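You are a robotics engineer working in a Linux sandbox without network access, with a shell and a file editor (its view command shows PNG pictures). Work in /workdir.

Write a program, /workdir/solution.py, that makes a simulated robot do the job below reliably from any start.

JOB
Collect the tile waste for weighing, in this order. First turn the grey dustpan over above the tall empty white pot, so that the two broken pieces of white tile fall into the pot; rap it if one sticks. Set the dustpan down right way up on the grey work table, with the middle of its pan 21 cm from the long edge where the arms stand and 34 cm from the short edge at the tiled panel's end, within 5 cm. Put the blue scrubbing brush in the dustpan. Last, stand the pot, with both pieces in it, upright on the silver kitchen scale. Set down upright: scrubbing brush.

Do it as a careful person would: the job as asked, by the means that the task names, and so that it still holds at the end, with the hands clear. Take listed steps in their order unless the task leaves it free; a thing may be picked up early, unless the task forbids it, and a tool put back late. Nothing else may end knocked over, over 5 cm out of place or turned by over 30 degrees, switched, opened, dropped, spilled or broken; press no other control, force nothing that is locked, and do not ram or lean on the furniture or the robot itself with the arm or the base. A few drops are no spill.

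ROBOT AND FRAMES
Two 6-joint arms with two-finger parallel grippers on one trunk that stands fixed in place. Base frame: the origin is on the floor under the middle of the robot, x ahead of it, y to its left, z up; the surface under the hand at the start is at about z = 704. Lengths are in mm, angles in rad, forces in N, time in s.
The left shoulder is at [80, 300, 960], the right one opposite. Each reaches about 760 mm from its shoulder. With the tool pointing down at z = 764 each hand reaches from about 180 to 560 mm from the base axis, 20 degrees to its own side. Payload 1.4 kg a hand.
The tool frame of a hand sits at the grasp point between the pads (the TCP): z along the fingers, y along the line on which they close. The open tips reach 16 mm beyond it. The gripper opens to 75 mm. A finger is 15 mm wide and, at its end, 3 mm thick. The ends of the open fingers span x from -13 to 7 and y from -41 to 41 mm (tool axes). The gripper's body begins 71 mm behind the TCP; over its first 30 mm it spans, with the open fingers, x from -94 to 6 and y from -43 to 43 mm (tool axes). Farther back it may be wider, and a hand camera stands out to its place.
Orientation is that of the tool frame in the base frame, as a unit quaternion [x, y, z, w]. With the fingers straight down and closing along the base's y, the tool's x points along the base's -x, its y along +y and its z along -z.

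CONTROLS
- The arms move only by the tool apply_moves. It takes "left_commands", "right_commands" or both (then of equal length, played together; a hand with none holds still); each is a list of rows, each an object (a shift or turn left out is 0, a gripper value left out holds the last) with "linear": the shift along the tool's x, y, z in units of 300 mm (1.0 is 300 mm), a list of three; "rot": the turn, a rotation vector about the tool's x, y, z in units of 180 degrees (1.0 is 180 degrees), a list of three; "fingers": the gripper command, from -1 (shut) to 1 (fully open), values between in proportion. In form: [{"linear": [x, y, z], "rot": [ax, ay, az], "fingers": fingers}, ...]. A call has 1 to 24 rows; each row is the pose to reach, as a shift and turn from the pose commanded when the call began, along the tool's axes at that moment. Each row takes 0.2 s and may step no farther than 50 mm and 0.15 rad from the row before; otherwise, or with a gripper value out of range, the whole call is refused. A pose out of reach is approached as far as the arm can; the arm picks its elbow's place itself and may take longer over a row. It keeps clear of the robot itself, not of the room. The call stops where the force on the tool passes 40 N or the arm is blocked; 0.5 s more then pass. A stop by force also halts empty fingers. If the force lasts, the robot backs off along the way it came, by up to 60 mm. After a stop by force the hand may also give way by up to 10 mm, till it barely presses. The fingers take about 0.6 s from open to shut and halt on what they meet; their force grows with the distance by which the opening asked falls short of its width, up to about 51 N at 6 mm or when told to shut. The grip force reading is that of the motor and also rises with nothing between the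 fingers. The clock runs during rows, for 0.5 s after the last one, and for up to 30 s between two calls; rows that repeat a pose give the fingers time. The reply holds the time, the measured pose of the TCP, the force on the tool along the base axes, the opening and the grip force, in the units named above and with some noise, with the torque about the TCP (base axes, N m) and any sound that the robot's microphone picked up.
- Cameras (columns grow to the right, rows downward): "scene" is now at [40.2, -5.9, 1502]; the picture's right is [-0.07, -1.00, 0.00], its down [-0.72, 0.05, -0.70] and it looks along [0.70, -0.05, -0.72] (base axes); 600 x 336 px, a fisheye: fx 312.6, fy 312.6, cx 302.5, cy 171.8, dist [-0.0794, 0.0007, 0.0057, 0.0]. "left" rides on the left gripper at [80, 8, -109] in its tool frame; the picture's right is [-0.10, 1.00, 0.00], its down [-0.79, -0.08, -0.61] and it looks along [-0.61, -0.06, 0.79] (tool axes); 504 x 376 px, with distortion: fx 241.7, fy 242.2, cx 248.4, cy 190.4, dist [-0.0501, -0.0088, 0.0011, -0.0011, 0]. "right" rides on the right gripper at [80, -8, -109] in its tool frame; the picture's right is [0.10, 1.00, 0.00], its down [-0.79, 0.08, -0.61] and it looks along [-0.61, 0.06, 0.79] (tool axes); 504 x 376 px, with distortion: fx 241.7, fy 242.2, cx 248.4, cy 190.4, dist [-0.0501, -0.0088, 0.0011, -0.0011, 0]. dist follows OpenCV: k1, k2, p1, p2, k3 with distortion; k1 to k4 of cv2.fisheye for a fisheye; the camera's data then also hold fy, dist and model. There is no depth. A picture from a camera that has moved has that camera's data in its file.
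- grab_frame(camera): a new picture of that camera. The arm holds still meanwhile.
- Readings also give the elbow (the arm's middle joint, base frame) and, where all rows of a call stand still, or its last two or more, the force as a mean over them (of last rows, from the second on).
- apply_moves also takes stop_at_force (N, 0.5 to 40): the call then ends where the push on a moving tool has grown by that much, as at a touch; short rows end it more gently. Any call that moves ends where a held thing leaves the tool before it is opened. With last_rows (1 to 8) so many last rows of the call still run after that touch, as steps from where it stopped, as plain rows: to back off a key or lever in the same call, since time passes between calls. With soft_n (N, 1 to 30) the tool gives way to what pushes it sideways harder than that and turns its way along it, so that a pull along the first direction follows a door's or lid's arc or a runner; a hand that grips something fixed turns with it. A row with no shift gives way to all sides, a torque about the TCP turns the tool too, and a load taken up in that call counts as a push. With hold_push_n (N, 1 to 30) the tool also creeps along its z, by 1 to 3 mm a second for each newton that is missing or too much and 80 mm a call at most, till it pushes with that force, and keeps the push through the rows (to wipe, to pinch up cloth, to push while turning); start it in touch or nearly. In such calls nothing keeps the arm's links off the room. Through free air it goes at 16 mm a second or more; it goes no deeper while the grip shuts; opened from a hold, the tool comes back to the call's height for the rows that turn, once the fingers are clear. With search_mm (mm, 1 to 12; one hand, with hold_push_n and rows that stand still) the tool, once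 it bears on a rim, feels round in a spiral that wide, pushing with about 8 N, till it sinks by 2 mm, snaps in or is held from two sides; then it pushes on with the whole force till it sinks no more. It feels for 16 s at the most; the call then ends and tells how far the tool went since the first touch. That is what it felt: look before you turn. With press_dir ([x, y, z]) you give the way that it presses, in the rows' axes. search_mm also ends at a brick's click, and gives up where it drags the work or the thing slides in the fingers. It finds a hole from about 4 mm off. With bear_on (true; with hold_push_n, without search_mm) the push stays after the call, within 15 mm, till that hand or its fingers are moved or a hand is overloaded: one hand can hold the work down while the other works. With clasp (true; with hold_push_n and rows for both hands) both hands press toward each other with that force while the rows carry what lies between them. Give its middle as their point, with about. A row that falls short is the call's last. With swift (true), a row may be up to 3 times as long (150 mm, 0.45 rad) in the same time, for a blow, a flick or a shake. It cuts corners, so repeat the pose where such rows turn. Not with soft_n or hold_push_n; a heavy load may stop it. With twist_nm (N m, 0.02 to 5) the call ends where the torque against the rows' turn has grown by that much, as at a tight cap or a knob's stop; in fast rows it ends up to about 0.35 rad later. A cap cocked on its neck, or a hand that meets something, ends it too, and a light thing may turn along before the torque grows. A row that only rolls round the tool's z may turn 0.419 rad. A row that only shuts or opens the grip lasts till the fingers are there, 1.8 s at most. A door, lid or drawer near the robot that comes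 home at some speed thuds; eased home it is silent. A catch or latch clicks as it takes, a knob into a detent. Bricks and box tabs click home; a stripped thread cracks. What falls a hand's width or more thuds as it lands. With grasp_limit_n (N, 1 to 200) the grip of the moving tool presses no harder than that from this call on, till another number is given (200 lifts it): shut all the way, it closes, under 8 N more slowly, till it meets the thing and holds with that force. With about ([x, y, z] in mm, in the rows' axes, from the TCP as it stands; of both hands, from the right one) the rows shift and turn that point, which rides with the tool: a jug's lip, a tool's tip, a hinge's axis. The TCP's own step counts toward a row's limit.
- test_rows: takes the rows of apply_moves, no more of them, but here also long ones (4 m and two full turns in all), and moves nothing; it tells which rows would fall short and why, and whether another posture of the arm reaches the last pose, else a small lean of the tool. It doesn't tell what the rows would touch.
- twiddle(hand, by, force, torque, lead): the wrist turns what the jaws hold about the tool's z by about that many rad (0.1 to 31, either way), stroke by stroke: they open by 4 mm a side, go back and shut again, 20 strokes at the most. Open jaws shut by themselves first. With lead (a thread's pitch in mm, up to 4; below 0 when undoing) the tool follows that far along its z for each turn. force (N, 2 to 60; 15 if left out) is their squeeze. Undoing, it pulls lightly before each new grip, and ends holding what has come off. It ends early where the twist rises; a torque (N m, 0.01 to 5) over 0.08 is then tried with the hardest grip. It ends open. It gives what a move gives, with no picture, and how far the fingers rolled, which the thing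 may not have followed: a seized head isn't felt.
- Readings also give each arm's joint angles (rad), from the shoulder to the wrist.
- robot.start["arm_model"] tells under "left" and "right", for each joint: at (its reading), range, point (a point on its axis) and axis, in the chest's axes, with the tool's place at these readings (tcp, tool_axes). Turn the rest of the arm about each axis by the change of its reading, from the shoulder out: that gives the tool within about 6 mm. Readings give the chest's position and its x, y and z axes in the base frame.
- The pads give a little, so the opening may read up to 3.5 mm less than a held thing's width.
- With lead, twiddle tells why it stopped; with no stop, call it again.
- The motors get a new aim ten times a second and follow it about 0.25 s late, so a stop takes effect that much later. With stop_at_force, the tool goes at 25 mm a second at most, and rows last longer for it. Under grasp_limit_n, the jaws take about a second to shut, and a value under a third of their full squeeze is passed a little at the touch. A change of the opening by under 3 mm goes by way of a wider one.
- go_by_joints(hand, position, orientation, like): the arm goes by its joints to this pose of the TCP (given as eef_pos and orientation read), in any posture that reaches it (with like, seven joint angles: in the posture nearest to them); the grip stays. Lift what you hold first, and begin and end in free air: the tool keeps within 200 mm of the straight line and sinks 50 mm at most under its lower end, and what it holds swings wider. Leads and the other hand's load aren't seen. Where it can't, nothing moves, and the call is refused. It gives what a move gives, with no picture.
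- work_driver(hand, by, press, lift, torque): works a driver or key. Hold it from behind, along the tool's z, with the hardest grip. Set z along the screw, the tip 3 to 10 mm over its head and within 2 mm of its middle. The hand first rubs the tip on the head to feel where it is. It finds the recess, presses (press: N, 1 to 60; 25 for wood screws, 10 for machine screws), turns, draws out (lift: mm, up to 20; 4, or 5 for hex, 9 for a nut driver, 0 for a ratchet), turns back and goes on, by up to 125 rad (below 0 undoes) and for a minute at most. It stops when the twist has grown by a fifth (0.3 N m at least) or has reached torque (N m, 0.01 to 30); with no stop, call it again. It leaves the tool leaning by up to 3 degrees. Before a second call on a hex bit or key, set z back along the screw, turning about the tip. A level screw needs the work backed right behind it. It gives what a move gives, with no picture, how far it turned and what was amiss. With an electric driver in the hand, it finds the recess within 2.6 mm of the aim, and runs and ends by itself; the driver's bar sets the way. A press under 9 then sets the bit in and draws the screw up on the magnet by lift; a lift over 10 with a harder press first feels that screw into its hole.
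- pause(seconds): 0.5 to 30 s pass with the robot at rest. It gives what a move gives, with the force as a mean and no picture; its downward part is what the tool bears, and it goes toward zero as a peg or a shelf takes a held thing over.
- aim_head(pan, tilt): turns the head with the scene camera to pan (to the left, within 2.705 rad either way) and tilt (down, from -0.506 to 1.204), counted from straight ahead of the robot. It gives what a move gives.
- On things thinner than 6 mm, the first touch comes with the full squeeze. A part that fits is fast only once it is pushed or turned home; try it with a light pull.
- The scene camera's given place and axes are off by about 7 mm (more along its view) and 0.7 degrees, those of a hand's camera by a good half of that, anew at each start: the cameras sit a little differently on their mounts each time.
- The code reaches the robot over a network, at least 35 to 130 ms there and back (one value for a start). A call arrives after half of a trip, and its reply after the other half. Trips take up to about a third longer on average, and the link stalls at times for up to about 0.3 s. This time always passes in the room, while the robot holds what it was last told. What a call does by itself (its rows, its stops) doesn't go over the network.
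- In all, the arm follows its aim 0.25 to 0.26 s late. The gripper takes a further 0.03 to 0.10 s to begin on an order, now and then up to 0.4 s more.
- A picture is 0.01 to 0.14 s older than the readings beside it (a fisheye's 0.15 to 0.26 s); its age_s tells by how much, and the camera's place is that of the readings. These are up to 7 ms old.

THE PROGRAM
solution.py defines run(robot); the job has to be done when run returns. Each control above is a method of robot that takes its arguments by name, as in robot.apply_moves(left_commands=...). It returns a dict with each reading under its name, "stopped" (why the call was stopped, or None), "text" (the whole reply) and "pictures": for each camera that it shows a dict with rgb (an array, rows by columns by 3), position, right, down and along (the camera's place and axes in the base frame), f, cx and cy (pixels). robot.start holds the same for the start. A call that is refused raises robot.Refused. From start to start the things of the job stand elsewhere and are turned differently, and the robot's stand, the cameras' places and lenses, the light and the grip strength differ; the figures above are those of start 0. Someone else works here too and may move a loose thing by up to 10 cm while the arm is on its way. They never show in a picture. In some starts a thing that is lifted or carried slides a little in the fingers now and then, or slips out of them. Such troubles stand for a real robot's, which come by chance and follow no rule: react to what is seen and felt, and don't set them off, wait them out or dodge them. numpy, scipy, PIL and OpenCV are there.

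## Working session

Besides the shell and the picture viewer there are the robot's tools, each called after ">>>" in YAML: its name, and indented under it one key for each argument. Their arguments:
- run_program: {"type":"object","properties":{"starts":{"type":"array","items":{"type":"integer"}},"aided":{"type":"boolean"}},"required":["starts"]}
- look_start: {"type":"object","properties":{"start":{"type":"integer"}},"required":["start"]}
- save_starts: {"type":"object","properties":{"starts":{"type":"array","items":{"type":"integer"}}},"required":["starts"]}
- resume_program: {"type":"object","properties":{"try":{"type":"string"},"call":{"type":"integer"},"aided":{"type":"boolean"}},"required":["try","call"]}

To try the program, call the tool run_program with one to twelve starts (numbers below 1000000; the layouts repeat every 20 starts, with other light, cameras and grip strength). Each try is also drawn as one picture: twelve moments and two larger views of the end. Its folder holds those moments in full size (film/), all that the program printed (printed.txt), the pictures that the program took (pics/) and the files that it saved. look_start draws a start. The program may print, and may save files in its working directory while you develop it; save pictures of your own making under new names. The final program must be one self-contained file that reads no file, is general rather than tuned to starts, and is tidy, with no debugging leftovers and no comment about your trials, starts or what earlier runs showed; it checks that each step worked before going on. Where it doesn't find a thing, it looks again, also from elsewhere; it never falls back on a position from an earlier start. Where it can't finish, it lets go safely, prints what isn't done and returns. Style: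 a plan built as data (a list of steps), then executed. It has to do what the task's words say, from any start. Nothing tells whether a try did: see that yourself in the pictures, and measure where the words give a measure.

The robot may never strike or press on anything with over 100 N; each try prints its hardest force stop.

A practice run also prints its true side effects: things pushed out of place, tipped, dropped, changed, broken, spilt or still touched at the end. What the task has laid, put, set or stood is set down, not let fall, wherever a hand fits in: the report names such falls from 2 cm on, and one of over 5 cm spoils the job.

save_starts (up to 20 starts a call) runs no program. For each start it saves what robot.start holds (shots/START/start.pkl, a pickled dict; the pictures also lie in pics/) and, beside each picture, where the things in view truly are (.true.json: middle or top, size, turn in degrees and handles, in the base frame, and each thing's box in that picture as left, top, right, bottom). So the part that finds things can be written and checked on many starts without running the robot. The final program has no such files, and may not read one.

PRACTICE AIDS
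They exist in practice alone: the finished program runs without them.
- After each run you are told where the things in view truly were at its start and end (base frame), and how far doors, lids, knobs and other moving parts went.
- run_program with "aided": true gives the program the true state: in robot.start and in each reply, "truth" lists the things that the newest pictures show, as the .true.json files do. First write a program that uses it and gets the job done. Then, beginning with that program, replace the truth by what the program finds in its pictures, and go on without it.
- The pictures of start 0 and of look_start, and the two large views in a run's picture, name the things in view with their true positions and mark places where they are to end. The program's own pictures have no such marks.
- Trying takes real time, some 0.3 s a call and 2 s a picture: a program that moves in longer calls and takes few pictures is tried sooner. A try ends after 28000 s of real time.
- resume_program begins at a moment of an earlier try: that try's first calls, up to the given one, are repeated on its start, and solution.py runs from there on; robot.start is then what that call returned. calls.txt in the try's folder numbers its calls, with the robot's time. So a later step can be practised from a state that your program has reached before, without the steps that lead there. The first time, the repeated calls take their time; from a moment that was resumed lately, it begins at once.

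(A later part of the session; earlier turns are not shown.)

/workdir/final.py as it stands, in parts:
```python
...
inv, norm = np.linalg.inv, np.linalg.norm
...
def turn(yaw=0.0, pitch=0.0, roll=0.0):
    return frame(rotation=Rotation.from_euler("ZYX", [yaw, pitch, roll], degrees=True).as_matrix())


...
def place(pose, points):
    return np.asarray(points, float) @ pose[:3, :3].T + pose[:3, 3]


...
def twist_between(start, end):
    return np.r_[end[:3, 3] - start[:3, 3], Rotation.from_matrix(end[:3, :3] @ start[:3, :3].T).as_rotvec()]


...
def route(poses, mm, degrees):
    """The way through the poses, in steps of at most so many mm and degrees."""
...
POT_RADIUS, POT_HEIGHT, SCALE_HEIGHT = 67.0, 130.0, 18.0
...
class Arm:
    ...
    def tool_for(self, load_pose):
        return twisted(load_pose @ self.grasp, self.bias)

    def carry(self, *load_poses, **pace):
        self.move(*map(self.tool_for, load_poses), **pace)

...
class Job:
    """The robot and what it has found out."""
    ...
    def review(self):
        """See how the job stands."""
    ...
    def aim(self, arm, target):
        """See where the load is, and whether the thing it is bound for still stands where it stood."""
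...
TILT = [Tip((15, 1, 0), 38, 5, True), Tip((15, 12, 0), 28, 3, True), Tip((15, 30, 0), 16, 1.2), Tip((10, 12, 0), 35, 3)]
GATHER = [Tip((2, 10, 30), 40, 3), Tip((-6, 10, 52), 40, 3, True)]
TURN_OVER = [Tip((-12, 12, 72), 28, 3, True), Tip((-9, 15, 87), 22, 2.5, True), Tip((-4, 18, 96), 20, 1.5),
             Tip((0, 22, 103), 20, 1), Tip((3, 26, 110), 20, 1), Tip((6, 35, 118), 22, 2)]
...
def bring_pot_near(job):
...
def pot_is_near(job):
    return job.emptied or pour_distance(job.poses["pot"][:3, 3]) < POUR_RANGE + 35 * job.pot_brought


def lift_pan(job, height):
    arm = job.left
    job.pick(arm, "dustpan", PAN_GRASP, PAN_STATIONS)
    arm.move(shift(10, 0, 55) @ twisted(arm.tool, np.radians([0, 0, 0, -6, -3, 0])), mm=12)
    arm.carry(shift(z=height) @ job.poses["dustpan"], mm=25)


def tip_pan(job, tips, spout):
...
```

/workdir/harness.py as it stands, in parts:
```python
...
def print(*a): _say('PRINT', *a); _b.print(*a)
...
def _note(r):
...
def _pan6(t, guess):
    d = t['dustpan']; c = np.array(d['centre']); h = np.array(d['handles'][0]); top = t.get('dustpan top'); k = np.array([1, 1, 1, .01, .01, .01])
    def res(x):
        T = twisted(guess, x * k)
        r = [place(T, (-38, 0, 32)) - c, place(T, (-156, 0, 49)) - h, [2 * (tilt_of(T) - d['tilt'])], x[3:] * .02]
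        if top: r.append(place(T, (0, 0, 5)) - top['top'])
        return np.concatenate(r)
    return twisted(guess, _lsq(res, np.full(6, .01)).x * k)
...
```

View /workdir/pics/a.png

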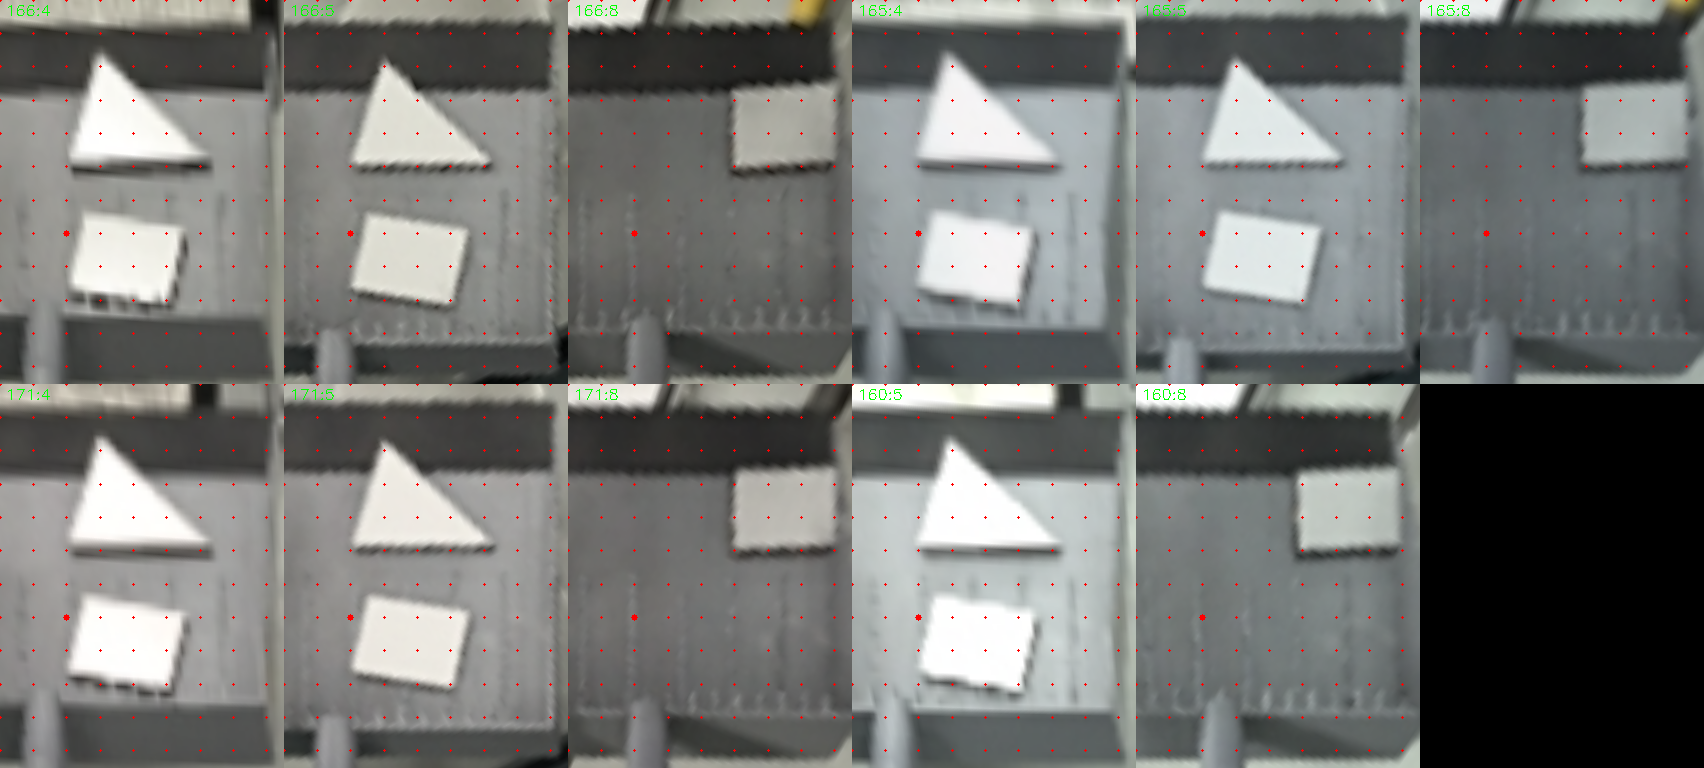

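```bash
cd /workdir && nproc && cat > toy.py <<'E'
import mujoco, numpy as np
from scipy.spatial.transform import Rotation as R
np.set_printoptions(precision=0,suppress=True,linewidth=200)
def mesh(n,p): return f'<mesh name="{n}" vertex="{" ".join("%.5f"%(v/1000) for v in np.ravel(p))}"/>'
def model(mu=.4,pot=True,wall=(45,1)):
    w=[(x,y,z) for y in(-122,-119.5) for x,z in((-80,0),(-80,46),(-25,wall[0]),(133,wall[1]),(133,0))]
    ridge=[(x,y,z) for y in(-120,120) for x,z in((87,0),(87,8),(92,8),(133,1),(133,0))]
    quad=[(x,y,z) for z in(-4,4) for x,y in((23,30),(23,-30.5),(-22,-30.5),(-24,31))]
    ms=mesh('w',w)+mesh('r',ridge)+mesh('q',quad); g=''
    for i in range(24):
        a=np.array([i,i+1])*2*np.pi/24
        ms+=mesh(f'p{i}',[(r*np.cos(t),r*np.sin(t),z) for t in a for r,z in((67,0),(63.5,0),(54,-130),(51,-130))]); g+=f'<geom type="mesh" mesh="p{i}" contype="0" conaffinity="2"/>'
    g+='<geom type="plane" size="1 1 1" pos="0 0 -.128" contype="0" conaffinity="2"/>'
    return mujoco.MjModel.from_xml_string(f'''<mujoco><option timestep=".001" cone="elliptic" impratio="5"><flag multiccd="enable"/></option><default><geom friction="{mu} .005 .0001" solref=".005 1"/></default><asset>{ms}</asset><worldbody>{g if pot else ''}
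<body name="m" mocap="true"/><body name="pan"><freejoint/><inertial pos="0 0 0" mass="5" diaginertia=".1 .1 .1"/><geom type="box" size=".1 .122 .003" pos="0.0 0 0" contype="0" conaffinity="2"/><geom type="mesh" mesh="w" contype="0" conaffinity="2"/><geom type="mesh" mesh="r" contype="0" conaffinity="2"/></body>
<body name="q"><freejoint/><geom type="mesh" mesh="q" density="2200" contype="2" conaffinity="0"/></body></worldbody><equality><weld body1="m" body2="pan" solref=".01 1"/></equality></mujoco>''')
QUAD=np.array([(x,y,z) for z in(-4,4) for x,y in((23,30),(23,-30.5),(-22,-30.5),(-24,31))],float)
def pose(pitch,roll,corner):
    r=R.from_euler('ZYX',[0,pitch,roll],degrees=True); return (np.array(corner)-r.apply((133,-122,1)))/1000,r
def sim(m,keys,corner,shake=0,rng=np.random.default_rng(0),trace=False):
    d=mujoco.MjData(m); p,r=pose(*keys[0][1:],corner)
    d.qpos[:3]=p; d.qpos[3:7]=r.as_quat(scalar_first=True); d.qpos[7:10]=p+r.apply((63.8,-88.8,7.1))/1000; d.qpos[10:14]=d.qpos[3:7]
    K=np.array(keys,float); ph=rng.uniform(0,6,(2,3)); out=[]
    for k in range(int(K[-1,0]*1000)+800):
        t=k/1000
        if k%5==0:
            pi,ro=np.interp(t,K[:,0],K[:,1]),np.interp(t,K[:,0],K[:,2])
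            p,r=pose(pi,ro,corner+shake*min(1,t)*np.sin(t*np.array([11,13,9])+ph[0])); d.mocap_pos[0]=p; d.mocap_quat[0]=r.as_quat(scalar_first=True)
        mujoco.mj_step(m,d)
        if k%5==0: out.append(np.r_[t,ro,d.qpos[7:10]*1000,d.qpos[10:14],d.qvel[6:9]*1000])
        if d.qpos[9]<-.1: break
    return np.array(out)
KEYS=[(0,16,86),(.3,16,88),(1.5,18,96),(3,21,104),(4.5,26,112),(6,35,119)]
if __name__=='__main__':
    for mu in(.2,.3,.4,.6):
        o=sim(model(mu,False),KEYS,np.array((48,42,25.)))
        print('mu',mu,'roll',o[-1,1])
        for row in o[-44::4]:
            P=R.from_quat(row[5:9],scalar_first=True).apply(QUAD)+row[2:5]
            print('  ',row[2:5],'v',row[9:12],'lo',P.min(0),'hi',P.max(0),'rmax %.0f'%np.hypot(*P[:,:2].T).max())
E
time python3 toy.py
```

```text
2
mu 0.2 roll 106.37333333333333
   [-6. 18. 76.] v [ -16. -149.  -75.] lo [-37.  -3.  42.] hi [ 26.  39. 110.] rmax 51
   [-6. 14. 74.] v [ -24. -197. -123.] lo [-37. -10.  42.] hi [ 25.  38. 106.] rmax 50
   [-7. 10. 70.] v [ -33. -225. -221.] lo [-37. -18.  42.] hi [24. 38. 99.] rmax 49
   [-7.  5. 65.] v [ -39. -245. -356.] lo [-36. -27.  42.] hi [23. 37. 87.] rmax 47
   [-8.  0. 56.] v [ -47. -249. -521.] lo [-36. -35.  42.] hi [21. 35. 70.] rmax 44
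   [-9. -5. 44.] v [ -37. -253. -689.] lo [-35. -41.  25.] hi [18. 31. 62.] rmax 48
   [-10. -10.  28.] v [ -31. -256. -868.] lo [-33. -43.  -0.] hi [15. 23. 56.] rmax 52
   [-10. -15.   9.] v [  -31.  -257. -1065.] lo [-35. -42. -25.] hi [14. 11. 43.] rmax 52
   [-11. -20. -15.] v [  -31.  -258. -1263.] lo [-39. -37. -49.] hi [16. -3. 20.] rmax 52
   [-11. -25. -42.] v [  -31.  -258. -1461.] lo [-42. -49. -73.] hi [ 18.  -1. -10.] rmax 52
   [-12. -30. -73.] v [  -31.  -257. -1658.] lo [-45. -64. -99.] hi [ 20.   3. -48.] rmax 66
mu 0.3 roll 111.22666666666667
   [-4. 16. 77.] v [ -21. -144.  -73.] lo [-35.  -6.  43.] hi [ 29.  38. 111.] rmax 50
   [-4. 13. 75.] v [ -33. -187. -133.] lo [-35. -13.  43.] hi [ 28.  38. 107.] rmax 49
   [-5.  9. 71.] v [ -42. -224. -224.] lo [-35. -21.  44.] hi [ 26.  38. 100.] rmax 47
   [-6.  4. 65.] v [ -48. -240. -362.] lo [-35. -29.  44.] hi [24. 37. 87.] rmax 45
   [-7. -1. 56.] v [ -55. -244. -533.] lo [-35. -36.  44.] hi [22. 34. 70.] rmax 43
   [-8. -6. 44.] v [ -52. -248. -688.] lo [-34. -42.  24.] hi [19. 30. 64.] rmax 48
   [ -9. -11.  28.] v [ -52. -249. -885.] lo [-33. -45.  -0.] hi [16. 23. 57.] rmax 52
   [-10. -16.   9.] v [  -52.  -250. -1082.] lo [-34. -43. -25.] hi [13. 12. 42.] rmax 53
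   [-11. -21. -15.] v [  -52.  -250. -1280.] lo [-37. -40. -49.] hi [14. -2. 19.] rmax 52
   [-12. -26. -43.] v [  -52.  -250. -1477.] lo [-41. -47. -74.] hi [ 16.  -3. -11.] rmax 52
   [-13. -31. -74.] v [  -52.  -250. -1675.] lo [ -44.  -62. -103.] hi [ 17.   1. -46.] rmax 65
mu 0.4 roll 114.14666666666666
   [-2. 15. 78.] v [ -18. -134.  -79.] lo [-34.  -8.  45.] hi [ 31.  38. 113.] rmax 49
   [-2. 12. 76.] v [ -33. -180. -127.] lo [-34. -14.  45.] hi [ 30.  38. 108.] rmax 47
   [-3.  8. 73.] v [ -51. -210. -230.] lo [-34. -22.  45.] hi [ 28.  37. 101.] rmax 46
   [-4.  4. 67.] v [ -54. -235. -353.] lo [-34. -30.  45.] hi [26. 36. 89.] rmax 43
   [-5. -1. 58.] v [ -59. -236. -516.] lo [-34. -37.  45.] hi [23. 34. 72.] rmax 42
   [-7. -6. 46.] v [ -47. -239. -680.] lo [-33. -42.  25.] hi [20. 30. 66.] rmax 48
   [ -8. -11.  30.] v [ -47. -241. -877.] lo [-30. -45.   1.] hi [16. 23. 59.] rmax 51
   [ -8. -16.  11.] v [  -47.  -242. -1074.] lo [-33. -44. -23.] hi [15. 12. 45.] rmax 53
   [ -9. -20. -13.] v [  -47.  -242. -1272.] lo [-37. -41. -48.] hi [18. -1. 22.] rmax 53
   [-10. -25. -40.] v [  -47.  -242. -1469.] lo [-41. -45. -73.] hi [19. -5. -7.] rmax 52
   [-11. -30. -72.] v [  -48.  -242. -1667.] lo [-44. -60. -99.] hi [ 20.   0. -45.] rmax 62
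mu 0.6 roll 119.0
   [ 6. 20. 86.] v [-0. -0. -0.] lo [-28.   1.  49.] hi [ 41.  39. 123.] rmax 47
   [ 6. 20. 86.] v [-0. -0. -0.] lo [-28.   1.  49.] hi [ 41.  39. 123.] rmax 47
   [ 6. 20. 86.] v [-0. -0. -0.] lo [-28.   1.  49.] hi [ 41.  39. 123.] rmax 47
   [ 6. 20. 86.] v [-0. -0. -0.] lo [-28.   1.  49.] hi [ 41.  39. 123.] rmax 47
   [ 6. 20. 86.] v [-0. -0. -0.] lo [-28.   1.  49.] hi [ 41.  39. 123.] rmax 47
   [ 6. 20. 86.] v [-0. -0. -0.] lo [-28.   1.  49.] hi [ 41.  39. 123.] rmax 47
   [ 6. 20. 86.] v [-0. -0. -0.] lo [-28.   1.  49.] hi [ 41.  39. 123.] rmax 47
   [ 6. 20. 86.] v [-0. -0. -0.] lo [-28.   1.  49.] hi [ 41.  39. 123.] rmax 46
   [ 6. 20. 86.] v [-0. -0. -0.] lo [-28.   1.  49.] hi [ 41.  39. 123.] rmax 46
   [ 6. 20. 86.] v [-0. -0. -0.] lo [-28.   1.  49.] hi [ 41.  39. 123.] rmax 46
   [ 6. 20. 86.] v [-0. -0. -0.] lo [-28.   1.  49.] hi [ 41.  39. 123.] rmax 46
real	0m2.636s
user	0m2.731s
sys	0m0.086s
```

```bash
cd /workdir && cat > exp3.py <<'E'

# the quad in flight
def _fly(robot):
    job = Job(robot); job.review()
    if not pot_is_near(job): bring_pot_near(job); job.review()
    arm = job.left; lift_pan(job, POT_HEIGHT + 45); job.aim(arm, "pot")
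    tip_pan(job, TILT, (150, job.pieces[0][1] - 4, 0)); tip_pan(job, GATHER, (88, -122, 10))
    spout = (88, -122, 42)
    tip_pan(job, TURN_OVER[:1], spout)
    arm.carry(TURN_OVER[1].pose(job, spout), degrees=2.5)
    way = route([arm.tool_for(t.pose(job, spout)) for t in TURN_OVER[1:]], 30, 1.5)
    out = []
    def rec(r):
        t = _note(r)
        if 'quad' not in t or 'dustpan' not in t: return False
        T = _pan6(t, arm.tool @ inv(arm.grasp)); e = Rotation.from_matrix(T[:3, :3]).as_euler('ZYX', degrees=True); Y = turn(-e[0])
        rim = np.array(_K['mixing pot']['centre']) + (0, 0, 65); c = place(T, (133, -122, 1)); q = t['quad']
        out.append(np.r_[r.get('time_s', -1), e[1:], place(Y, c - rim), place(Y, q['centre'] - c), q['tilt'], q['yaw'] - e[0], place(inv(T), q['centre'])])
        return q['centre'][2] < rim[2] - 80
    for a, b in zip(way, way[1:]):
        t = twist_between(np.eye(4), inv(a) @ b)
        r = robot.apply_moves(left_commands=[{"linear": list(t[:3] / 300), "rot": list(t[3:] / np.pi)}]); job.readings.update(r)
        done = rec(r)
        for _ in range(4):
            done = rec(robot.test_rows(left_commands=[{"linear": [0, 0, 0]}])) or done
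        if done: break
    np.save('fly.npy', np.array(out))
_run = _fly
E
(cat final.py harness.py exp3.py) > solution.py; python3 -c "import solution"
```

```text
(no output)
```

>>> run_program:
  starts: [166,160,161,163]
  aided: true

```text
start 166: the program ran to its end; ended at 70 s after 55 calls; force stops 0; side effects: dustpan tipped; dustpan is still touched; picture: runs/033_start166/film.png
truly, at the start (base frame, mm): dustpan middle [542.0, 197.0, 736.0], turned 0.0 degrees; mixing pot middle [498.0, -72.0, 769.0], turned 143.0 degrees; broken tile piece middle [650.0, 154.0, 714.0], turned -90.0 degrees; broken tile piece middle [562.0, 162.0, 711.0], turned -90.0 degrees; work table front strip top [480.0, -70.0, 704.0], turned -90.0 degrees; scrubbing brush middle [509.0, 456.0, 746.0], turned 118.0 degrees; dustpan top [580.0, 197.0, 709.0], turned 0.0 degrees; kitchen scale pan top [498.0, -273.0, 722.0], turned -90.0 degrees; kitchen scale tare button middle [394.0, -328.0, 723.0], slid to -0.0 (shut 0.0, open 2.0); kitchen scale middle [480.0, -273.0, 713.0], turned -90.0 degrees; rubber mallet middle [700.0, -183.0, 733.0], turned -87.0 degrees; tiling sponge middle [730.0, 425.0, 727.0]
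truly, at the end (base frame, mm): dustpan middle [474.0, -22.0, 1034.0], turned -44.0 degrees; mixing pot middle [498.0, -75.0, 769.0], turned 138.0 degrees; scrubbing brush middle [509.0, 456.0, 746.0], turned 118.0 degrees; kitchen scale pan top [498.0, -273.0, 722.0], turned -90.0 degrees; lifter lever middle [459.0, -740.0, 766.0], turned to 48.0 degrees (shut 48.0, open 0.0); suction lifter middle [480.0, -740.0, 760.0], turned -90.0 degrees
truly, parts that move: kitchen scale tare button slides from 0 (shut) to 2 (open) mm: -0 at the start, -0 to -0 on the way, -0 at the end; lifter lever turns from 48 (shut) to 0 (open) degrees: 48 at the start, 48 to 48 on the way, 48 at the end

start 160: the program ran to its end; ended at 72 s after 67 calls; force stops 0; side effects: dustpan tipped; dustpan is still touched; picture: runs/033_start160/film.png
truly, at the start (base frame, mm): dustpan middle [442.0, 205.0, 736.0], turned 0.0 degrees; mixing pot middle [442.0, -35.0, 769.0], turned -3.0 degrees; broken tile piece middle [550.0, 162.0, 714.0], turned -90.0 degrees; broken tile piece middle [462.0, 170.0, 711.0], turned -90.0 degrees; work table front strip top [380.0, -20.0, 704.0], turned -90.0 degrees; scrubbing brush middle [342.0, 474.0, 746.0], turned -160.0 degrees; dustpan top [480.0, 205.0, 709.0], turned 0.0 degrees; kitchen scale pan top [398.0, -265.0, 722.0], turned -90.0 degrees; kitchen scale middle [380.0, -265.0, 713.0], turned -90.0 degrees; kitchen scale tare button middle [294.0, -320.0, 723.0], slid to -0.0 (shut 0.0, open 2.0); rubber mallet middle [600.0, -175.0, 733.0], turned -87.0 degrees; tiling sponge middle [630.0, 475.0, 727.0]; notched spreader middle [600.0, -574.0, 739.0], turned -86.0 degrees; suction lifter middle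 [380.0, -690.0, 760.0], turned -90.0 degrees
truly, at the end (base frame, mm): dustpan middle [399.0, 11.0, 1026.0], turned -43.0 degrees; mixing pot middle [445.0, -42.0, 769.0], turned 1.0 degrees; work table front strip top [380.0, -20.0, 704.0], turned -90.0 degrees; scrubbing brush middle [342.0, 474.0, 746.0], turned -160.0 degrees; dustpan top [445.0, 5.0, 1019.0], turned -43.0 degrees; kitchen scale pan top [398.0, -265.0, 722.0], turned -90.0 degrees; lifter lever middle [359.0, -690.0, 766.0], turned to 48.0 degrees (shut 48.0, open 0.0); suction lifter middle [380.0, -690.0, 760.0], turned -90.0 degrees; grout float middle [380.0, -870.0, 739.0], turned -98.0 degrees
truly, parts that move: kitchen scale tare button slides from 0 (shut) to 2 (open) mm: -0 at the start, -0 to -0 on the way, -0 at the end; lifter lever turns from 48 (shut) to 0 (open) degrees: 48 at the start, 48 to 48 on the way, 48 at the end

start 161: the program ran to its end; ended at 104 s after 91 calls; force stops 0; side effects: dustpan tipped; dustpan is still touched; picture: runs/033_start161/film.png
truly, at the start (base frame, mm): dustpan middle [542.0, 70.0, 736.0], turned 0.0 degrees; mixing pot middle [516.0, -196.0, 769.0], turned -126.0 degrees; broken tile piece middle [650.0, 27.0, 714.0], turned -90.0 degrees; broken tile piece middle [562.0, 35.0, 711.0], turned -90.0 degrees; work table front strip top [480.0, -70.0, 704.0], turned -90.0 degrees; scrubbing brush middle [520.0, 443.0, 746.0], turned 116.0 degrees; dustpan top [580.0, 70.0, 709.0], turned 0.0 degrees; kitchen scale pan top [498.0, -400.0, 722.0], turned -90.0 degrees; kitchen scale middle [480.0, -400.0, 713.0], turned -90.0 degrees; kitchen scale tare button middle [394.0, -455.0, 723.0], slid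 to -0.0 (shut 0.0, open 2.0); rubber mallet middle [700.0, -310.0, 733.0], turned -87.0 degrees; tiling sponge middle [730.0, 425.0, 727.0]
truly, at the end (base frame, mm): dustpan middle [391.0, -65.0, 1032.0], turned -54.0 degrees; scrubbing brush middle [520.0, 443.0, 746.0], turned 116.0 degrees; dustpan top [434.0, -79.0, 1026.0], turned -54.0 degrees; kitchen scale pan top [498.0, -400.0, 722.0], turned -90.0 degrees; kitchen scale tare button middle [394.0, -455.0, 723.0], slid to -0.0 (shut 0.0, open 2.0); lifter lever middle [459.0, -740.0, 766.0], turned to 48.0 degrees (shut 48.0, open 0.0); suction lifter middle [480.0, -740.0, 760.0], turned -90.0 degrees; kitchen scale middle [480.0, -400.0, 713.0], turned -90.0 degrees
truly, parts that move: kitchen scale tare button slides from 0 (shut) to 2 (open) mm: -0 at the start, -0 to -0 on the way, -0 at the end; lifter lever turns from 48 (shut) to 0 (open) degrees: 48 at the start, 48 to 48 on the way, 48 at the end

start 163: the program ran to its end; ended at 106 s after 84 calls; force stops 0; side effects: dustpan tipped; dustpan is still touched; picture: runs/033_start163/film.png
truly, at the start (base frame, mm): dustpan middle [542.0, 15.0, 736.0], turned 0.0 degrees; mixing pot middle [500.0, -222.0, 769.0], turned 32.0 degrees; broken tile piece middle [650.0, -28.0, 714.0], turned -90.0 degrees; broken tile piece middle [562.0, -20.0, 711.0], turned -90.0 degrees; work table front strip top [480.0, -120.0, 704.0], turned -90.0 degrees; scrubbing brush middle [478.0, 392.0, 746.0], turned -26.0 degrees; dustpan top [580.0, 15.0, 709.0], turned 0.0 degrees; kitchen scale pan top [498.0, -455.0, 722.0], turned -90.0 degrees; kitchen scale middle [480.0, -455.0, 713.0], turned -90.0 degrees;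 kitchen scale tare button middle [394.0, -510.0, 723.0], slid to -0.0 (shut 0.0, open 2.0); rubber mallet middle [700.0, -365.0, 733.0], turned -87.0 degrees; tiling sponge middle [730.0, 375.0, 727.0]
truly, at the end (base frame, mm): dustpan middle [413.0, -105.0, 1022.0], turned -53.0 degrees; mixing pot middle [416.0, -159.0, 769.0], turned 44.0 degrees; scrubbing brush middle [478.0, 392.0, 746.0], turned -26.0 degrees; dustpan top [457.0, -119.0, 1017.0], turned -53.0 degrees; kitchen scale pan top [498.0, -455.0, 722.0], turned -90.0 degrees; kitchen scale tare button middle [394.0, -510.0, 723.0], slid to -0.0 (shut 0.0, open 2.0); kitchen scale middle [480.0, -455.0, 713.0], turned -90.0 degrees; lifter lever middle [459.0, -790.0, 766.0], turned to 48.0 degrees (shut 48.0, open 0.0); suction lifter middle [480.0, -790.0, 760.0], turned -90.0 degrees
truly, parts that move: kitchen scale tare button slides from 0 (shut) to 2 (open) mm: -0 at the start, -0 to -0 on the way, -0 at the end; lifter lever turns from 48 (shut) to 0 (open) degrees: 48 at the start, 48 to 48 on the way, 48 at the end
```

```bash
cd /workdir && python3 - <<'E'
import numpy as np,glob
np.set_printoptions(precision=1,suppress=True,linewidth=200)
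for r in sorted(glob.glob('runs/033*')):
    a=np.load(r+'/fly.npy'); print(r,a.shape)
    if len(a): print(a[-9:])
E
tail -5 runs/033_start166/calls.txt; tail -12 runs/033_start166/full.txt | cut -c1-200
```

```text
runs/033_start160 (30, 14)
[[  -1.    14.4   95.2   66.1   49.9   33.5  -60.4   -9.6   49.5   95.   110.    62.2  -88.4    7.6]
 [  -1.    14.4   95.2   66.1   49.9   33.5  -60.4   -9.6   49.5   95.   110.    62.2  -88.4    7.6]
 [  -1.    14.4   95.2   66.1   49.9   33.5  -60.4   -9.6   49.5   95.   110.    62.2  -88.4    7.6]
 [  -1.    14.4   95.2   66.1   49.9   33.5  -60.4   -9.6   49.5   95.   110.    62.2  -88.4    7.6]
 [  71.8   14.6   96.2   66.5   49.3   34.7  -59.4  -11.3   48.3   98.   103.9   63.3  -89.2    8.9]
 [  -1.    15.    96.2   64.7   50.    33.9  -59.2  -16.3   49.1  108.    94.9   63.1  -88.3   13.7]
 [  -1.    15.    96.2   64.7   50.    33.9  -60.8  -41.    24.1  165.    80.9   68.  -110.1   40.9]
 [  -1.    15.    96.2   64.7   50.    33.9  -59.7  -68.6 -109.9   29.   -41.1  103.8 -235.5   82.4]
 [  -1.    15.    96.2   64.7   51.5   33.9  -80.6  -59.4 -148.9    8.   -53.1   93.7 -279.3   77.9]]
runs/033_start161 (35, 14)
[[  -1.    12.9   95.1   62.2   46.1   44.2  -61.8  -10.8   47.8   95.    93.8   62.1  -88.4    8.9]
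 [  -1.    12.9   95.1   62.2   46.1   44.2  -61.8  -10.8   47.8   95.    93.8   62.1  -88.4    8.9]
 [  -1.    12.9   95.1   62.2   46.1   44.2  -61.8  -10.8   47.8   95.    93.8   62.1  -88.4    8.9]
 [  -1.    12.9   95.1   62.2   46.1   44.2  -61.8  -10.8   47.8   95.    93.8   62.1  -88.4    8.9]
 [ 103.5   13.2   96.1   62.6   47.4   44.1  -61.4  -18.5   46.9  110.    89.    62.5  -88.5   16.1]
 [  -1.    13.2   96.1   62.6   47.4   44.1  -63.1  -39.6   25.9  164.    81.    65.7 -107.    39.2]
 [  -1.    13.2   96.1   62.6   47.4   44.1  -62.9  -63.2  -70.1   55.   -23.    87.7 -197.3   72.7]
 [  -1.    13.2   96.1   62.9   49.6   44.1  -59.5  -48.3 -149.1   15.   -56.   109.  -274.7   66. ]
 [  -1.    13.2   96.1   61.7   48.    44.1  -58.7  -35.3 -159.1    0.   -59.   112.  -285.6   54.1]]
runs/033_start163 (20, 14)
[[  -1.    12.9   95.1   90.3   73.9   33.2  -61.1   -9.9   47.8   95.    91.    62.8  -88.3    7.9]
 [  -1.    12.9   95.1   90.3   73.9   33.2  -61.1   -9.9   47.8   95.    91.    62.8  -88.3    7.9]
 [  -1.    12.9   95.1   90.3   73.9   33.2  -61.1   -9.9   47.8   95.    91.    62.8  -88.3    7.9]
 [  -1.    12.9   95.1   90.3   73.9   33.2  -61.1   -9.9   47.8   95.    91.    62.8  -88.3    7.9]
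 [ 105.1   13.    96.2   91.4   73.1   33.6  -61.2  -16.9   46.4  107.    88.6   62.9  -88.9   14.4]
 [  -1.    13.    96.2   91.4   73.1   33.6  -62.1  -31.3   39.4  137.    84.6   63.6  -94.4   29.5]
 [  -1.    12.7   96.1   92.5   72.8   35.1  -64.5  -52.5  -13.1  118.    57.8   72.9 -143.2   56.1]
 [  -1.    12.4   96.2   93.7   72.    36.3  -71.5  -72.5 -126.3   44.   -49.    90.3 -252.2   87.9]
 [  -1.    12.4   96.2   93.7   72.    36.3 -111.9  -89.6 -127.3  137.   -23.    51.  -259.9  106. ]]
runs/033_start166 (20, 14)
[[  -1.    10.    95.1   90.4   61.8   53.4  -64.5   -8.6   45.6   95.    60.3   61.5  -87.6    6.6]
 [  -1.    10.    95.1   90.4   61.8   53.4  -64.5   -8.6   45.6   95.    60.3   61.5  -87.6    6.6]
 [  -1.    10.    95.1   90.4   61.8   53.4  -64.5   -8.6   45.6   95.    60.3   61.5  -87.6    6.6]
 [  -1.    10.    95.1   90.4   61.8   53.4  -63.8   -9.3   45.6   95.    60.3   62.2  -87.4    7.3]
 [  69.3   10.2   97.1   90.2   64.6   54.3  -64.8  -26.1   40.7  124.    81.9   62.   -90.4   23.4]
 [  -1.    10.2   97.1   90.2   64.6   54.3  -66.8  -60.   -39.3   91.    23.9   74.2 -164.7   66.8]
 [  -1.    10.2   97.1   90.2   64.6   54.3  -95.4  -76.5 -145.3   32.   -13.1   65.  -271.2   96.7]
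 [  -1.    10.2   97.1   93.1   67.3   54.3 -106.1  -82.6 -165.3    6.   -38.1   58.  -291.9  105.5]
 [  -1.    10.2   97.1   93.1   67.3   54.3 -106.1  -81.2 -169.3    0.   -38.1   58.7 -296.   104.6]]
51 69.3 s apply_moves
52 69.5 s test_rows
53 69.6 s test_rows
54 69.8 s test_rows
55 69.9 s test_rows
      TRUE pan [-45.5 11 54.3] corner [47 15 23] tri in pan [120 -252 -76] pot [6 2 -122] quad in pan [62 -90 9] pot [-17 27 67]
  59.4 l tip_pan/settle/move 1 [539.7 59 1121.5] [-87.5 -21.4 59.9] w 2.7 F [3 -3 -1] lag [-1 -6 26 -3 -5 -0] ease 0.67 0.69 
      TRUE pan [-46.8 9.6 53.4] corner [47 8 36] tri in pan [120 -256 -91] pot [6 2 -122] quad in pan [63 -90 7] pot [-18 22 77]
  61.7 l tip_pan/carry/move 8 [530.2 13.4 1142.7] [-98.4 -6.6 74.9] w 2.7 F [5 -4 -1] lag [-6 -2 30 -3 -5 0] ease 0.78 0.76 
      TRUE pan [-51.8 9.9 74.8] corner [64 53 28] tri in pan [101 -287 8] pot [6 3 -122] quad in pan [62 -89 7] pot [-0 56 73]
  PIC 8 scene tip_pan/aim/sight_load ustpan [495 24 1015] t75 | ng pot [502 -75 769] t0 | brush [509 456 746] t0 | tri [508 -78 712] t0 | quad [546 -40 907] t75
    fit pot q 0.60 sh 0.66 [504.5 -74 709.7] [-0.2 0 0 ] moved [-0.8 -0.7 0.6] 0.2
  64.1 l carry/move 7 [486.4 -36 1165.7] [-96.3 4.1 86 ] w 2.7 F [0 2 -4] lag [-6 -2 14 -1 -3 0] ease 0.49 0.46 
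  65.0 l 1 [483.5 -41.1 1159.4] [-95.4 6 86 ] w 2.7 F [-4 8 -5] lag [-6 -3 20 -2 -3 -0] ease 0.47 0.43 
  66.5 l 1 [480.9 -47.5 1159.4] [-94.8 7.1 86.9] w 2.7 F [-3 6 -4] lag [-6 -2 19 -2 -3 0] ease 0.43 0.40 
  67.9 l 1 [478.3 -53.2 1161.1] [-94.3 8.1 87.3] w 2.7 F [-2 5 -2] lag [-7 -2 18 -2 -3 0] ease 0.41 0.36 
  69.3 l 1 [474.8 -58.3 1160.9] [-93.5 9.4 88.2] w 2.7 F [-4 8 -3] lag [-6 -2 17 -2 -3 0] ease 0.37 0.33 
```

```bash
cd /workdir && sed -n 28,48p runs/032_start166/calls.txt; sed -n 66,92p runs/032_start166/full.txt | cut -c1-230; python3 - <<'E'
import pickle
L=pickle.load(open('runs/032_start166/log.pkl','rb'))
for i in (0,4,7,9,10,11,14): print(i,L[i]['truth'].get('mixing pot'))
E
```

```text
28 52.0 s apply_moves
29 54.9 s apply_moves
30 57.5 s apply_moves
31 57.7 s grab_frame
32 58.8 s apply_moves
33 59.6 s apply_moves
34 59.8 s grab_frame
35 62.3 s apply_moves
36 62.4 s grab_frame
37 63.4 s apply_moves
38 65.5 s apply_moves
39 65.6 s grab_frame
40 66.7 s apply_moves
41 68.6 s apply_moves
42 71.1 s apply_moves
43 73.6 s apply_moves
44 75.7 s apply_moves
45 81.2 s apply_moves
46 82.2 s apply_moves
47 82.4 s grab_frame
48 84.5 s apply_moves
  PIC 8 scene empty_pan/sight_load ustpan [470 41 1022] t53 | ng pot [499 -70 769] t0 | brush [509 456 746] t0 | quad [501 -44 922] t53
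    fit dustpan q 0.79 sh 0.41 [515.3 37.1 1000.3] [-46.3 9.5 53.2] moved [2.5 -1.7 -2.1] 1.1
    pieces [[66.0, -89.0, 9.0]]
  62.3 l empty_pan/tip_pan/carry/move 7 [525.8 24.8 1137.9] [-91.8 -4.7 70.1] w 2.7 F [7 -8 2] lag [-8 -2 30 -3 -4 0] ease 0.75 0.75 
      TRUE pan [-52.3 12.6 71.5] corner [43 38 22] quad in pan [62 -90 9] pot [-19 41 70]
  PIC 9 scene empty_pan/tip_pan/aim/sight_load ustpan [478 35 1016] t72 | ng pot [499 -70 769] t0 | brush [509 456 746] t0 | quad [520 -30 904] t72
    fit pot q 0.66 sh 0.61 [501.5 -69.9 708.7] [-1.3 0.1 0.1] moved [-0.9 -0.1 0.2] 0.2
  63.4 l empty_pan/tip_pan/settle/move 1 [524.2 26.4 1141.4] [-91.8 -4.9 70.2] w 2.7 F [2 -3 -3] lag [-9 -1 32 -3 -4 0] ease 0.75 0.75 
      TRUE pan [-52.7 12.4 71.6] corner [42 37 26] quad in pan [61 -89 8] pot [-21 41 74]
  65.5 l empty_pan/tip_pan/carry/move 7 [480.1 -21.8 1168 ] [-91.6 6 81.3] w 2.7 F [-0 0 1] lag [-7 -4 11 -1 -2 0] ease 0.59 0.57 
      TRUE pan [-49.6 12.8 87.9] corner [54 47 51] quad in pan [61 -89 8] pot [-8 41 99]
  PIC 10 scene empty_pan/tip_pan/aim/sight_load ustpan [460 8 1043] t88 | ng pot [499 -70 769] t0 | brush [509 456 746] t0
  66.7 l empty_pan/tip_pan/settle/move 2 [483.3 -26.3 1144.1] [-91.2 7.8 79.1] w 2.7 F [-0 2 -2] lag [-7 -3 16 -2 -2 0] ease 0.60 0.57 
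      TRUE pan [-49.3 16.4 87.9] corner [44 46 20]
  68.6 l empty_pan/tip_pan/carry/move 6 [463.7 -64.3 1149 ] [-87.6 14.6 84 ] w 2.7 F [2 -3 -1] lag [-9 -2 13 -1 -2 0] ease 0.43 0.40 
      TRUE pan [-44 17 96.3] corner [58 45 31]
  71.1 l empty_pan/tip_pan/carry/move 9 [455.8 -98.4 1148 ] [-84.8 21.2 85.8] w 2.7 F [-3 8 -4] lag [-10 -4 9 0 -1 0] ease 0.30 0.25 heard: thud
      TRUE pan [-39.7 20.7 103.9] corner [58 45 35]
  73.6 l empty_pan/tip_pan/carry/move 9 [452.4 -134.4 1135.8] [-84 30.1 87.2] w 2.7 F [-3 8 -3] lag [-10 -4 9 0 -1 0] ease 0.09 0.05 
      TRUE pan [-36.2 25.9 112.3] corner [58 47 31]
  75.7 l empty_pan/tip_pan/carry/move 7 [456.9 -180 1130.6] [-90.1 40.4 83.1] w 2.7 F [-3 7 -3] lag [-10 -4 7 1 -2 -1] ease 0.02 -0.07 
      TRUE pan [-37 35.4 118.6] corner [54 36 31]
  81.2 l empty_pan/carry/move 24 [458.2 176.6 986.9] [-39.2 -37.8 15.1] w 2.7 F [8 -3 -0] lag [1 -11 14 -3 -3 -0] ease 1.01 1.06 
      TRUE pan [-29.2 8 11.5] corner [-18 -33 41]
  82.2 l empty_pan/carry/move 2 [419.7 185.7 938.5] [-27.6 -41.8 2.8] w 2.7 F [6 -2 -2] lag [2 -11 14 -3 -3 -0] ease 0.89 0.88 
      TRUE pan [-26.1 4.8 1.3] corner [-37 -45 43]
  PIC 11 scene review/sight_load ustpan [351 87 925] t5 | ng pot [501 -71 769] t0 | brush [509 456 746] t0 | quad [480 -163 718] t163
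0 {'name': 'mixing pot', 'centre': [498.0, -72.0, 769.0], 'size': [136.0, 133.0, 130.0], 'yaw': 143.0, 'tilt': 0, 'foot_top_z': [704.0, 834.0]}
4 {'name': 'mixing pot', 'centre': [498.0, -72.0, 769.0], 'size': [136.0, 133.0, 130.0], 'yaw': 143.0, 'tilt': 0, 'foot_top_z': [704.0, 834.0]}
7 {'name': 'mixing pot', 'centre': [499.0, -70.0, 769.0], 'size': [136.0, 133.0, 130.0], 'yaw': 143.0, 'tilt': 0, 'foot_top_z': [704.0, 834.0]}
9 {'name': 'mixing pot', 'centre': [499.0, -70.0, 769.0], 'size': [136.0, 133.0, 130.0], 'yaw': 143.0, 'tilt': 0, 'foot_top_z': [704.0, 834.0]}
10 {'name': 'mixing pot', 'centre': [499.0, -70.0, 769.0], 'size': [136.0, 133.0, 130.0], 'yaw': 143.0, 'tilt': 0, 'foot_top_z': [704.0, 834.0]}
11 {'name': 'mixing pot', 'centre': [501.0, -71.0, 769.0], 'size': [136.0, 133.0, 130.0], 'yaw': 142.0, 'tilt': 0, 'foot_top_z': [704.0, 834.0]}
14 {'name': 'mixing pot', 'centre': [501.0, -71.0, 769.0], 'size': [136.0, 133.0, 130.0], 'yaw': 142.0, 'tilt': 0, 'foot_top_z': [704.0, 834.0]}
```

```bash
cd /workdir && cat > exp4.py <<'E'

def run(robot):
    for k in range(8):
        r = robot.grab_frame(camera='scene'); t = _note(r)
        _b.print(r.get('time_s'), r['text'][:0], {n: (t[n]['centre'], t[n]['tilt']) for n in ('quad', 'tri', 'mixing pot') if n in t})
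    r = robot.pause(seconds=0.5); _b.print(r['text'][-200:])
E
(cat final.py harness.py exp4.py) > solution.py; python3 -c "import solution"
```

```text
(no output)
```

>>> resume_program:
  try: "032_start166"
  call: 41
  aided: true

```text
start 166: the program ran to its end; ended at 70 s after 9 calls; force stops 0; side effects: dustpan tipped; dustpan is still touched; picture: runs/034_start166/film.png
truly, at the start (base frame, mm): dustpan middle [542.0, 197.0, 736.0], turned 0.0 degrees; mixing pot middle [498.0, -72.0, 769.0], turned 143.0 degrees; broken tile piece middle [650.0, 154.0, 714.0], turned -90.0 degrees; broken tile piece middle [562.0, 162.0, 711.0], turned -90.0 degrees; work table front strip top [480.0, -70.0, 704.0], turned -90.0 degrees; scrubbing brush middle [509.0, 456.0, 746.0], turned 118.0 degrees; dustpan top [580.0, 197.0, 709.0], turned 0.0 degrees; kitchen scale pan top [498.0, -273.0, 722.0], turned -90.0 degrees; kitchen scale tare button middle [394.0, -328.0, 723.0], slid to -0.0 (shut 0.0, open 2.0); kitchen scale middle [480.0, -273.0, 713.0], turned -90.0 degrees; rubber mallet middle [700.0, -183.0, 733.0], turned -87.0 degrees; tiling sponge middle [730.0, 425.0, 727.0]
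truly, at the end (base frame, mm): dustpan middle [449.0, -19.0, 1026.0], turned -44.0 degrees; mixing pot middle [500.0, -77.0, 769.0], turned 140.0 degrees; broken tile piece middle [501.0, -77.0, 712.0], turned -114.0 degrees; work table front strip top [480.0, -70.0, 704.0], turned -90.0 degrees; scrubbing brush middle [509.0, 456.0, 746.0], turned 118.0 degrees; dustpan top [494.0, -26.0, 1018.0], turned -44.0 degrees; kitchen scale pan top [498.0, -273.0, 722.0], turned -90.0 degrees; lifter lever middle [459.0, -740.0, 766.0], turned to 48.0 degrees (shut 48.0, open 0.0); suction lifter middle [480.0, -740.0, 760.0], turned -90.0 degrees
truly, parts that move: kitchen scale tare button slides from 0 (shut) to 2 (open) mm: -0 at the start, -0 to -0 on the way, -0 at the end; lifter lever turns from 48 (shut) to 0 (open) degrees: 48 at the start, 48 to 48 on the way, 48 at the end
None  {'tri': ([501.0, -77.0, 712.0], 0), 'mixing pot': ([500.0, -77.0, 769.0], 0)}
None  {'tri': ([501.0, -77.0, 712.0], 0), 'mixing pot': ([500.0, -77.0, 769.0], 0)}
None  {'tri': ([501.0, -77.0, 712.0], 0), 'mixing pot': ([500.0, -77.0, 769.0], 0)}
None  {'tri': ([501.0, -77.0, 712.0], 0), 'mixing pot': ([500.0, -77.0, 769.0], 0)}
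None  {'tri': ([501.0, -77.0, 712.0], 0), 'mixing pot': ([500.0, -77.0, 769.0], 0)}
None  {'tri': ([501.0, -77.0, 712.0], 0), 'mixing pot': ([500.0, -77.0, 769.0], 0)}
None  {'tri': ([501.0, -77.0, 712.0], 0), 'mixing pot': ([500.0, -77.0, 769.0], 0)}
None  {'tri': ([501.0, -77.0, 712.0], 0), 'mixing pot': ([500.0, -77.0, 769.0], 0)}
6, 0.0, 1.965, 0.752, 1.583, 0.017]
right_elbow: [56.4, -292.8, 1221.2]
chest position: [-0.1, -0.1, 960.1]
chest axes: [[1.0, 0.0, 0.0], [0.0, 1.0, 0.0], [0.0, 0.0, 1.0]]
head pan, tilt: [0.0, 1.098]
```

>>> resume_program:
  try: "032_start166"
  call: 46
  aided: true

```text
start 166: the program ran to its end; ended at 84 s after 9 calls; force stops 0; side effects: dustpan is still touched; picture: runs/035_start166/film.png
truly, at the start (base frame, mm): dustpan middle [542.0, 197.0, 736.0], turned 0.0 degrees; mixing pot middle [498.0, -72.0, 769.0], turned 143.0 degrees; broken tile piece middle [650.0, 154.0, 714.0], turned -90.0 degrees; broken tile piece middle [562.0, 162.0, 711.0], turned -90.0 degrees; work table front strip top [480.0, -70.0, 704.0], turned -90.0 degrees; scrubbing brush middle [509.0, 456.0, 746.0], turned 118.0 degrees; dustpan top [580.0, 197.0, 709.0], turned 0.0 degrees; kitchen scale pan top [498.0, -273.0, 722.0], turned -90.0 degrees; kitchen scale tare button middle [394.0, -328.0, 723.0], slid to -0.0 (shut 0.0, open 2.0); kitchen scale middle [480.0, -273.0, 713.0], turned -90.0 degrees; rubber mallet middle [700.0, -183.0, 733.0], turned -87.0 degrees; tiling sponge middle [730.0, 425.0, 727.0]
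truly, at the end (base frame, mm): dustpan middle [352.0, 87.0, 930.0], turned -26.0 degrees; mixing pot middle [500.0, -78.0, 769.0], turned 140.0 degrees; broken tile piece middle [502.0, -80.0, 712.0], turned -114.0 degrees; broken tile piece middle [504.0, -113.0, 738.0], turned -18.0 degrees; work table front strip top [480.0, -70.0, 704.0], turned -90.0 degrees; scrubbing brush middle [509.0, 456.0, 746.0], turned 118.0 degrees; dustpan top [385.0, 72.0, 901.0], turned -26.0 degrees; kitchen scale pan top [498.0, -273.0, 722.0], turned -90.0 degrees; lifter lever middle [459.0, -740.0, 766.0], turned to 48.0 degrees (shut 48.0, open 0.0); suction lifter middle [480.0, -740.0, 760.0], turned -90.0 degrees; kitchen scale tare button middle [394.0, -328.0, 723.0], slid to -0.0 (shut 0.0, open 2.0)
truly, parts that move: kitchen scale tare button slides from 0 (shut) to 2 (open) mm: -0 at the start, -0 to -0 on the way, -0 at the end; lifter lever turns from 48 (shut) to 0 (open) degrees: 48 at the start, 48 to 48 on the way, 48 at the end
None  {'quad': ([504.0, -113.0, 738.0], 72), 'tri': ([502.0, -80.0, 712.0], 0), 'mixing pot': ([500.0, -78.0, 769.0], 0)}
None  {'quad': ([504.0, -113.0, 738.0], 72), 'tri': ([502.0, -80.0, 712.0], 0), 'mixing pot': ([500.0, -78.0, 769.0], 0)}
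None  {'quad': ([504.0, -113.0, 738.0], 72), 'tri': ([502.0, -80.0, 712.0], 0), 'mixing pot': ([500.0, -78.0, 769.0], 0)}
None  {'quad': ([504.0, -113.0, 738.0], 72), 'tri': ([502.0, -80.0, 712.0], 0), 'mixing pot': ([500.0, -78.0, 769.0], 0)}
None  {'quad': ([504.0, -113.0, 738.0], 72), 'tri': ([502.0, -80.0, 712.0], 0), 'mixing pot': ([500.0, -78.0, 769.0], 0)}
None  {'quad': ([504.0, -113.0, 738.0], 72), 'tri': ([502.0, -80.0, 712.0], 0), 'mixing pot': ([500.0, -78.0, 769.0], 0)}
None  {'quad': ([504.0, -113.0, 738.0], 72), 'tri': ([502.0, -80.0, 712.0], 0), 'mixing pot': ([500.0, -78.0, 769.0], 0)}
None  {'quad': ([504.0, -113.0, 738.0], 72), 'tri': ([502.0, -80.0, 712.0], 0), 'mixing pot': ([500.0, -78.0, 769.0], 0)}
6, 0.0, 1.965, 0.752, 1.583, 0.017]
right_elbow: [56.4, -292.8, 1221.2]
chest position: [-0.1, -0.1, 960.1]
chest axes: [[1.0, 0.0, 0.0], [0.0, 1.0, 0.0], [0.0, 0.0, 1.0]]
head pan, tilt: [0.0, 1.098]
```

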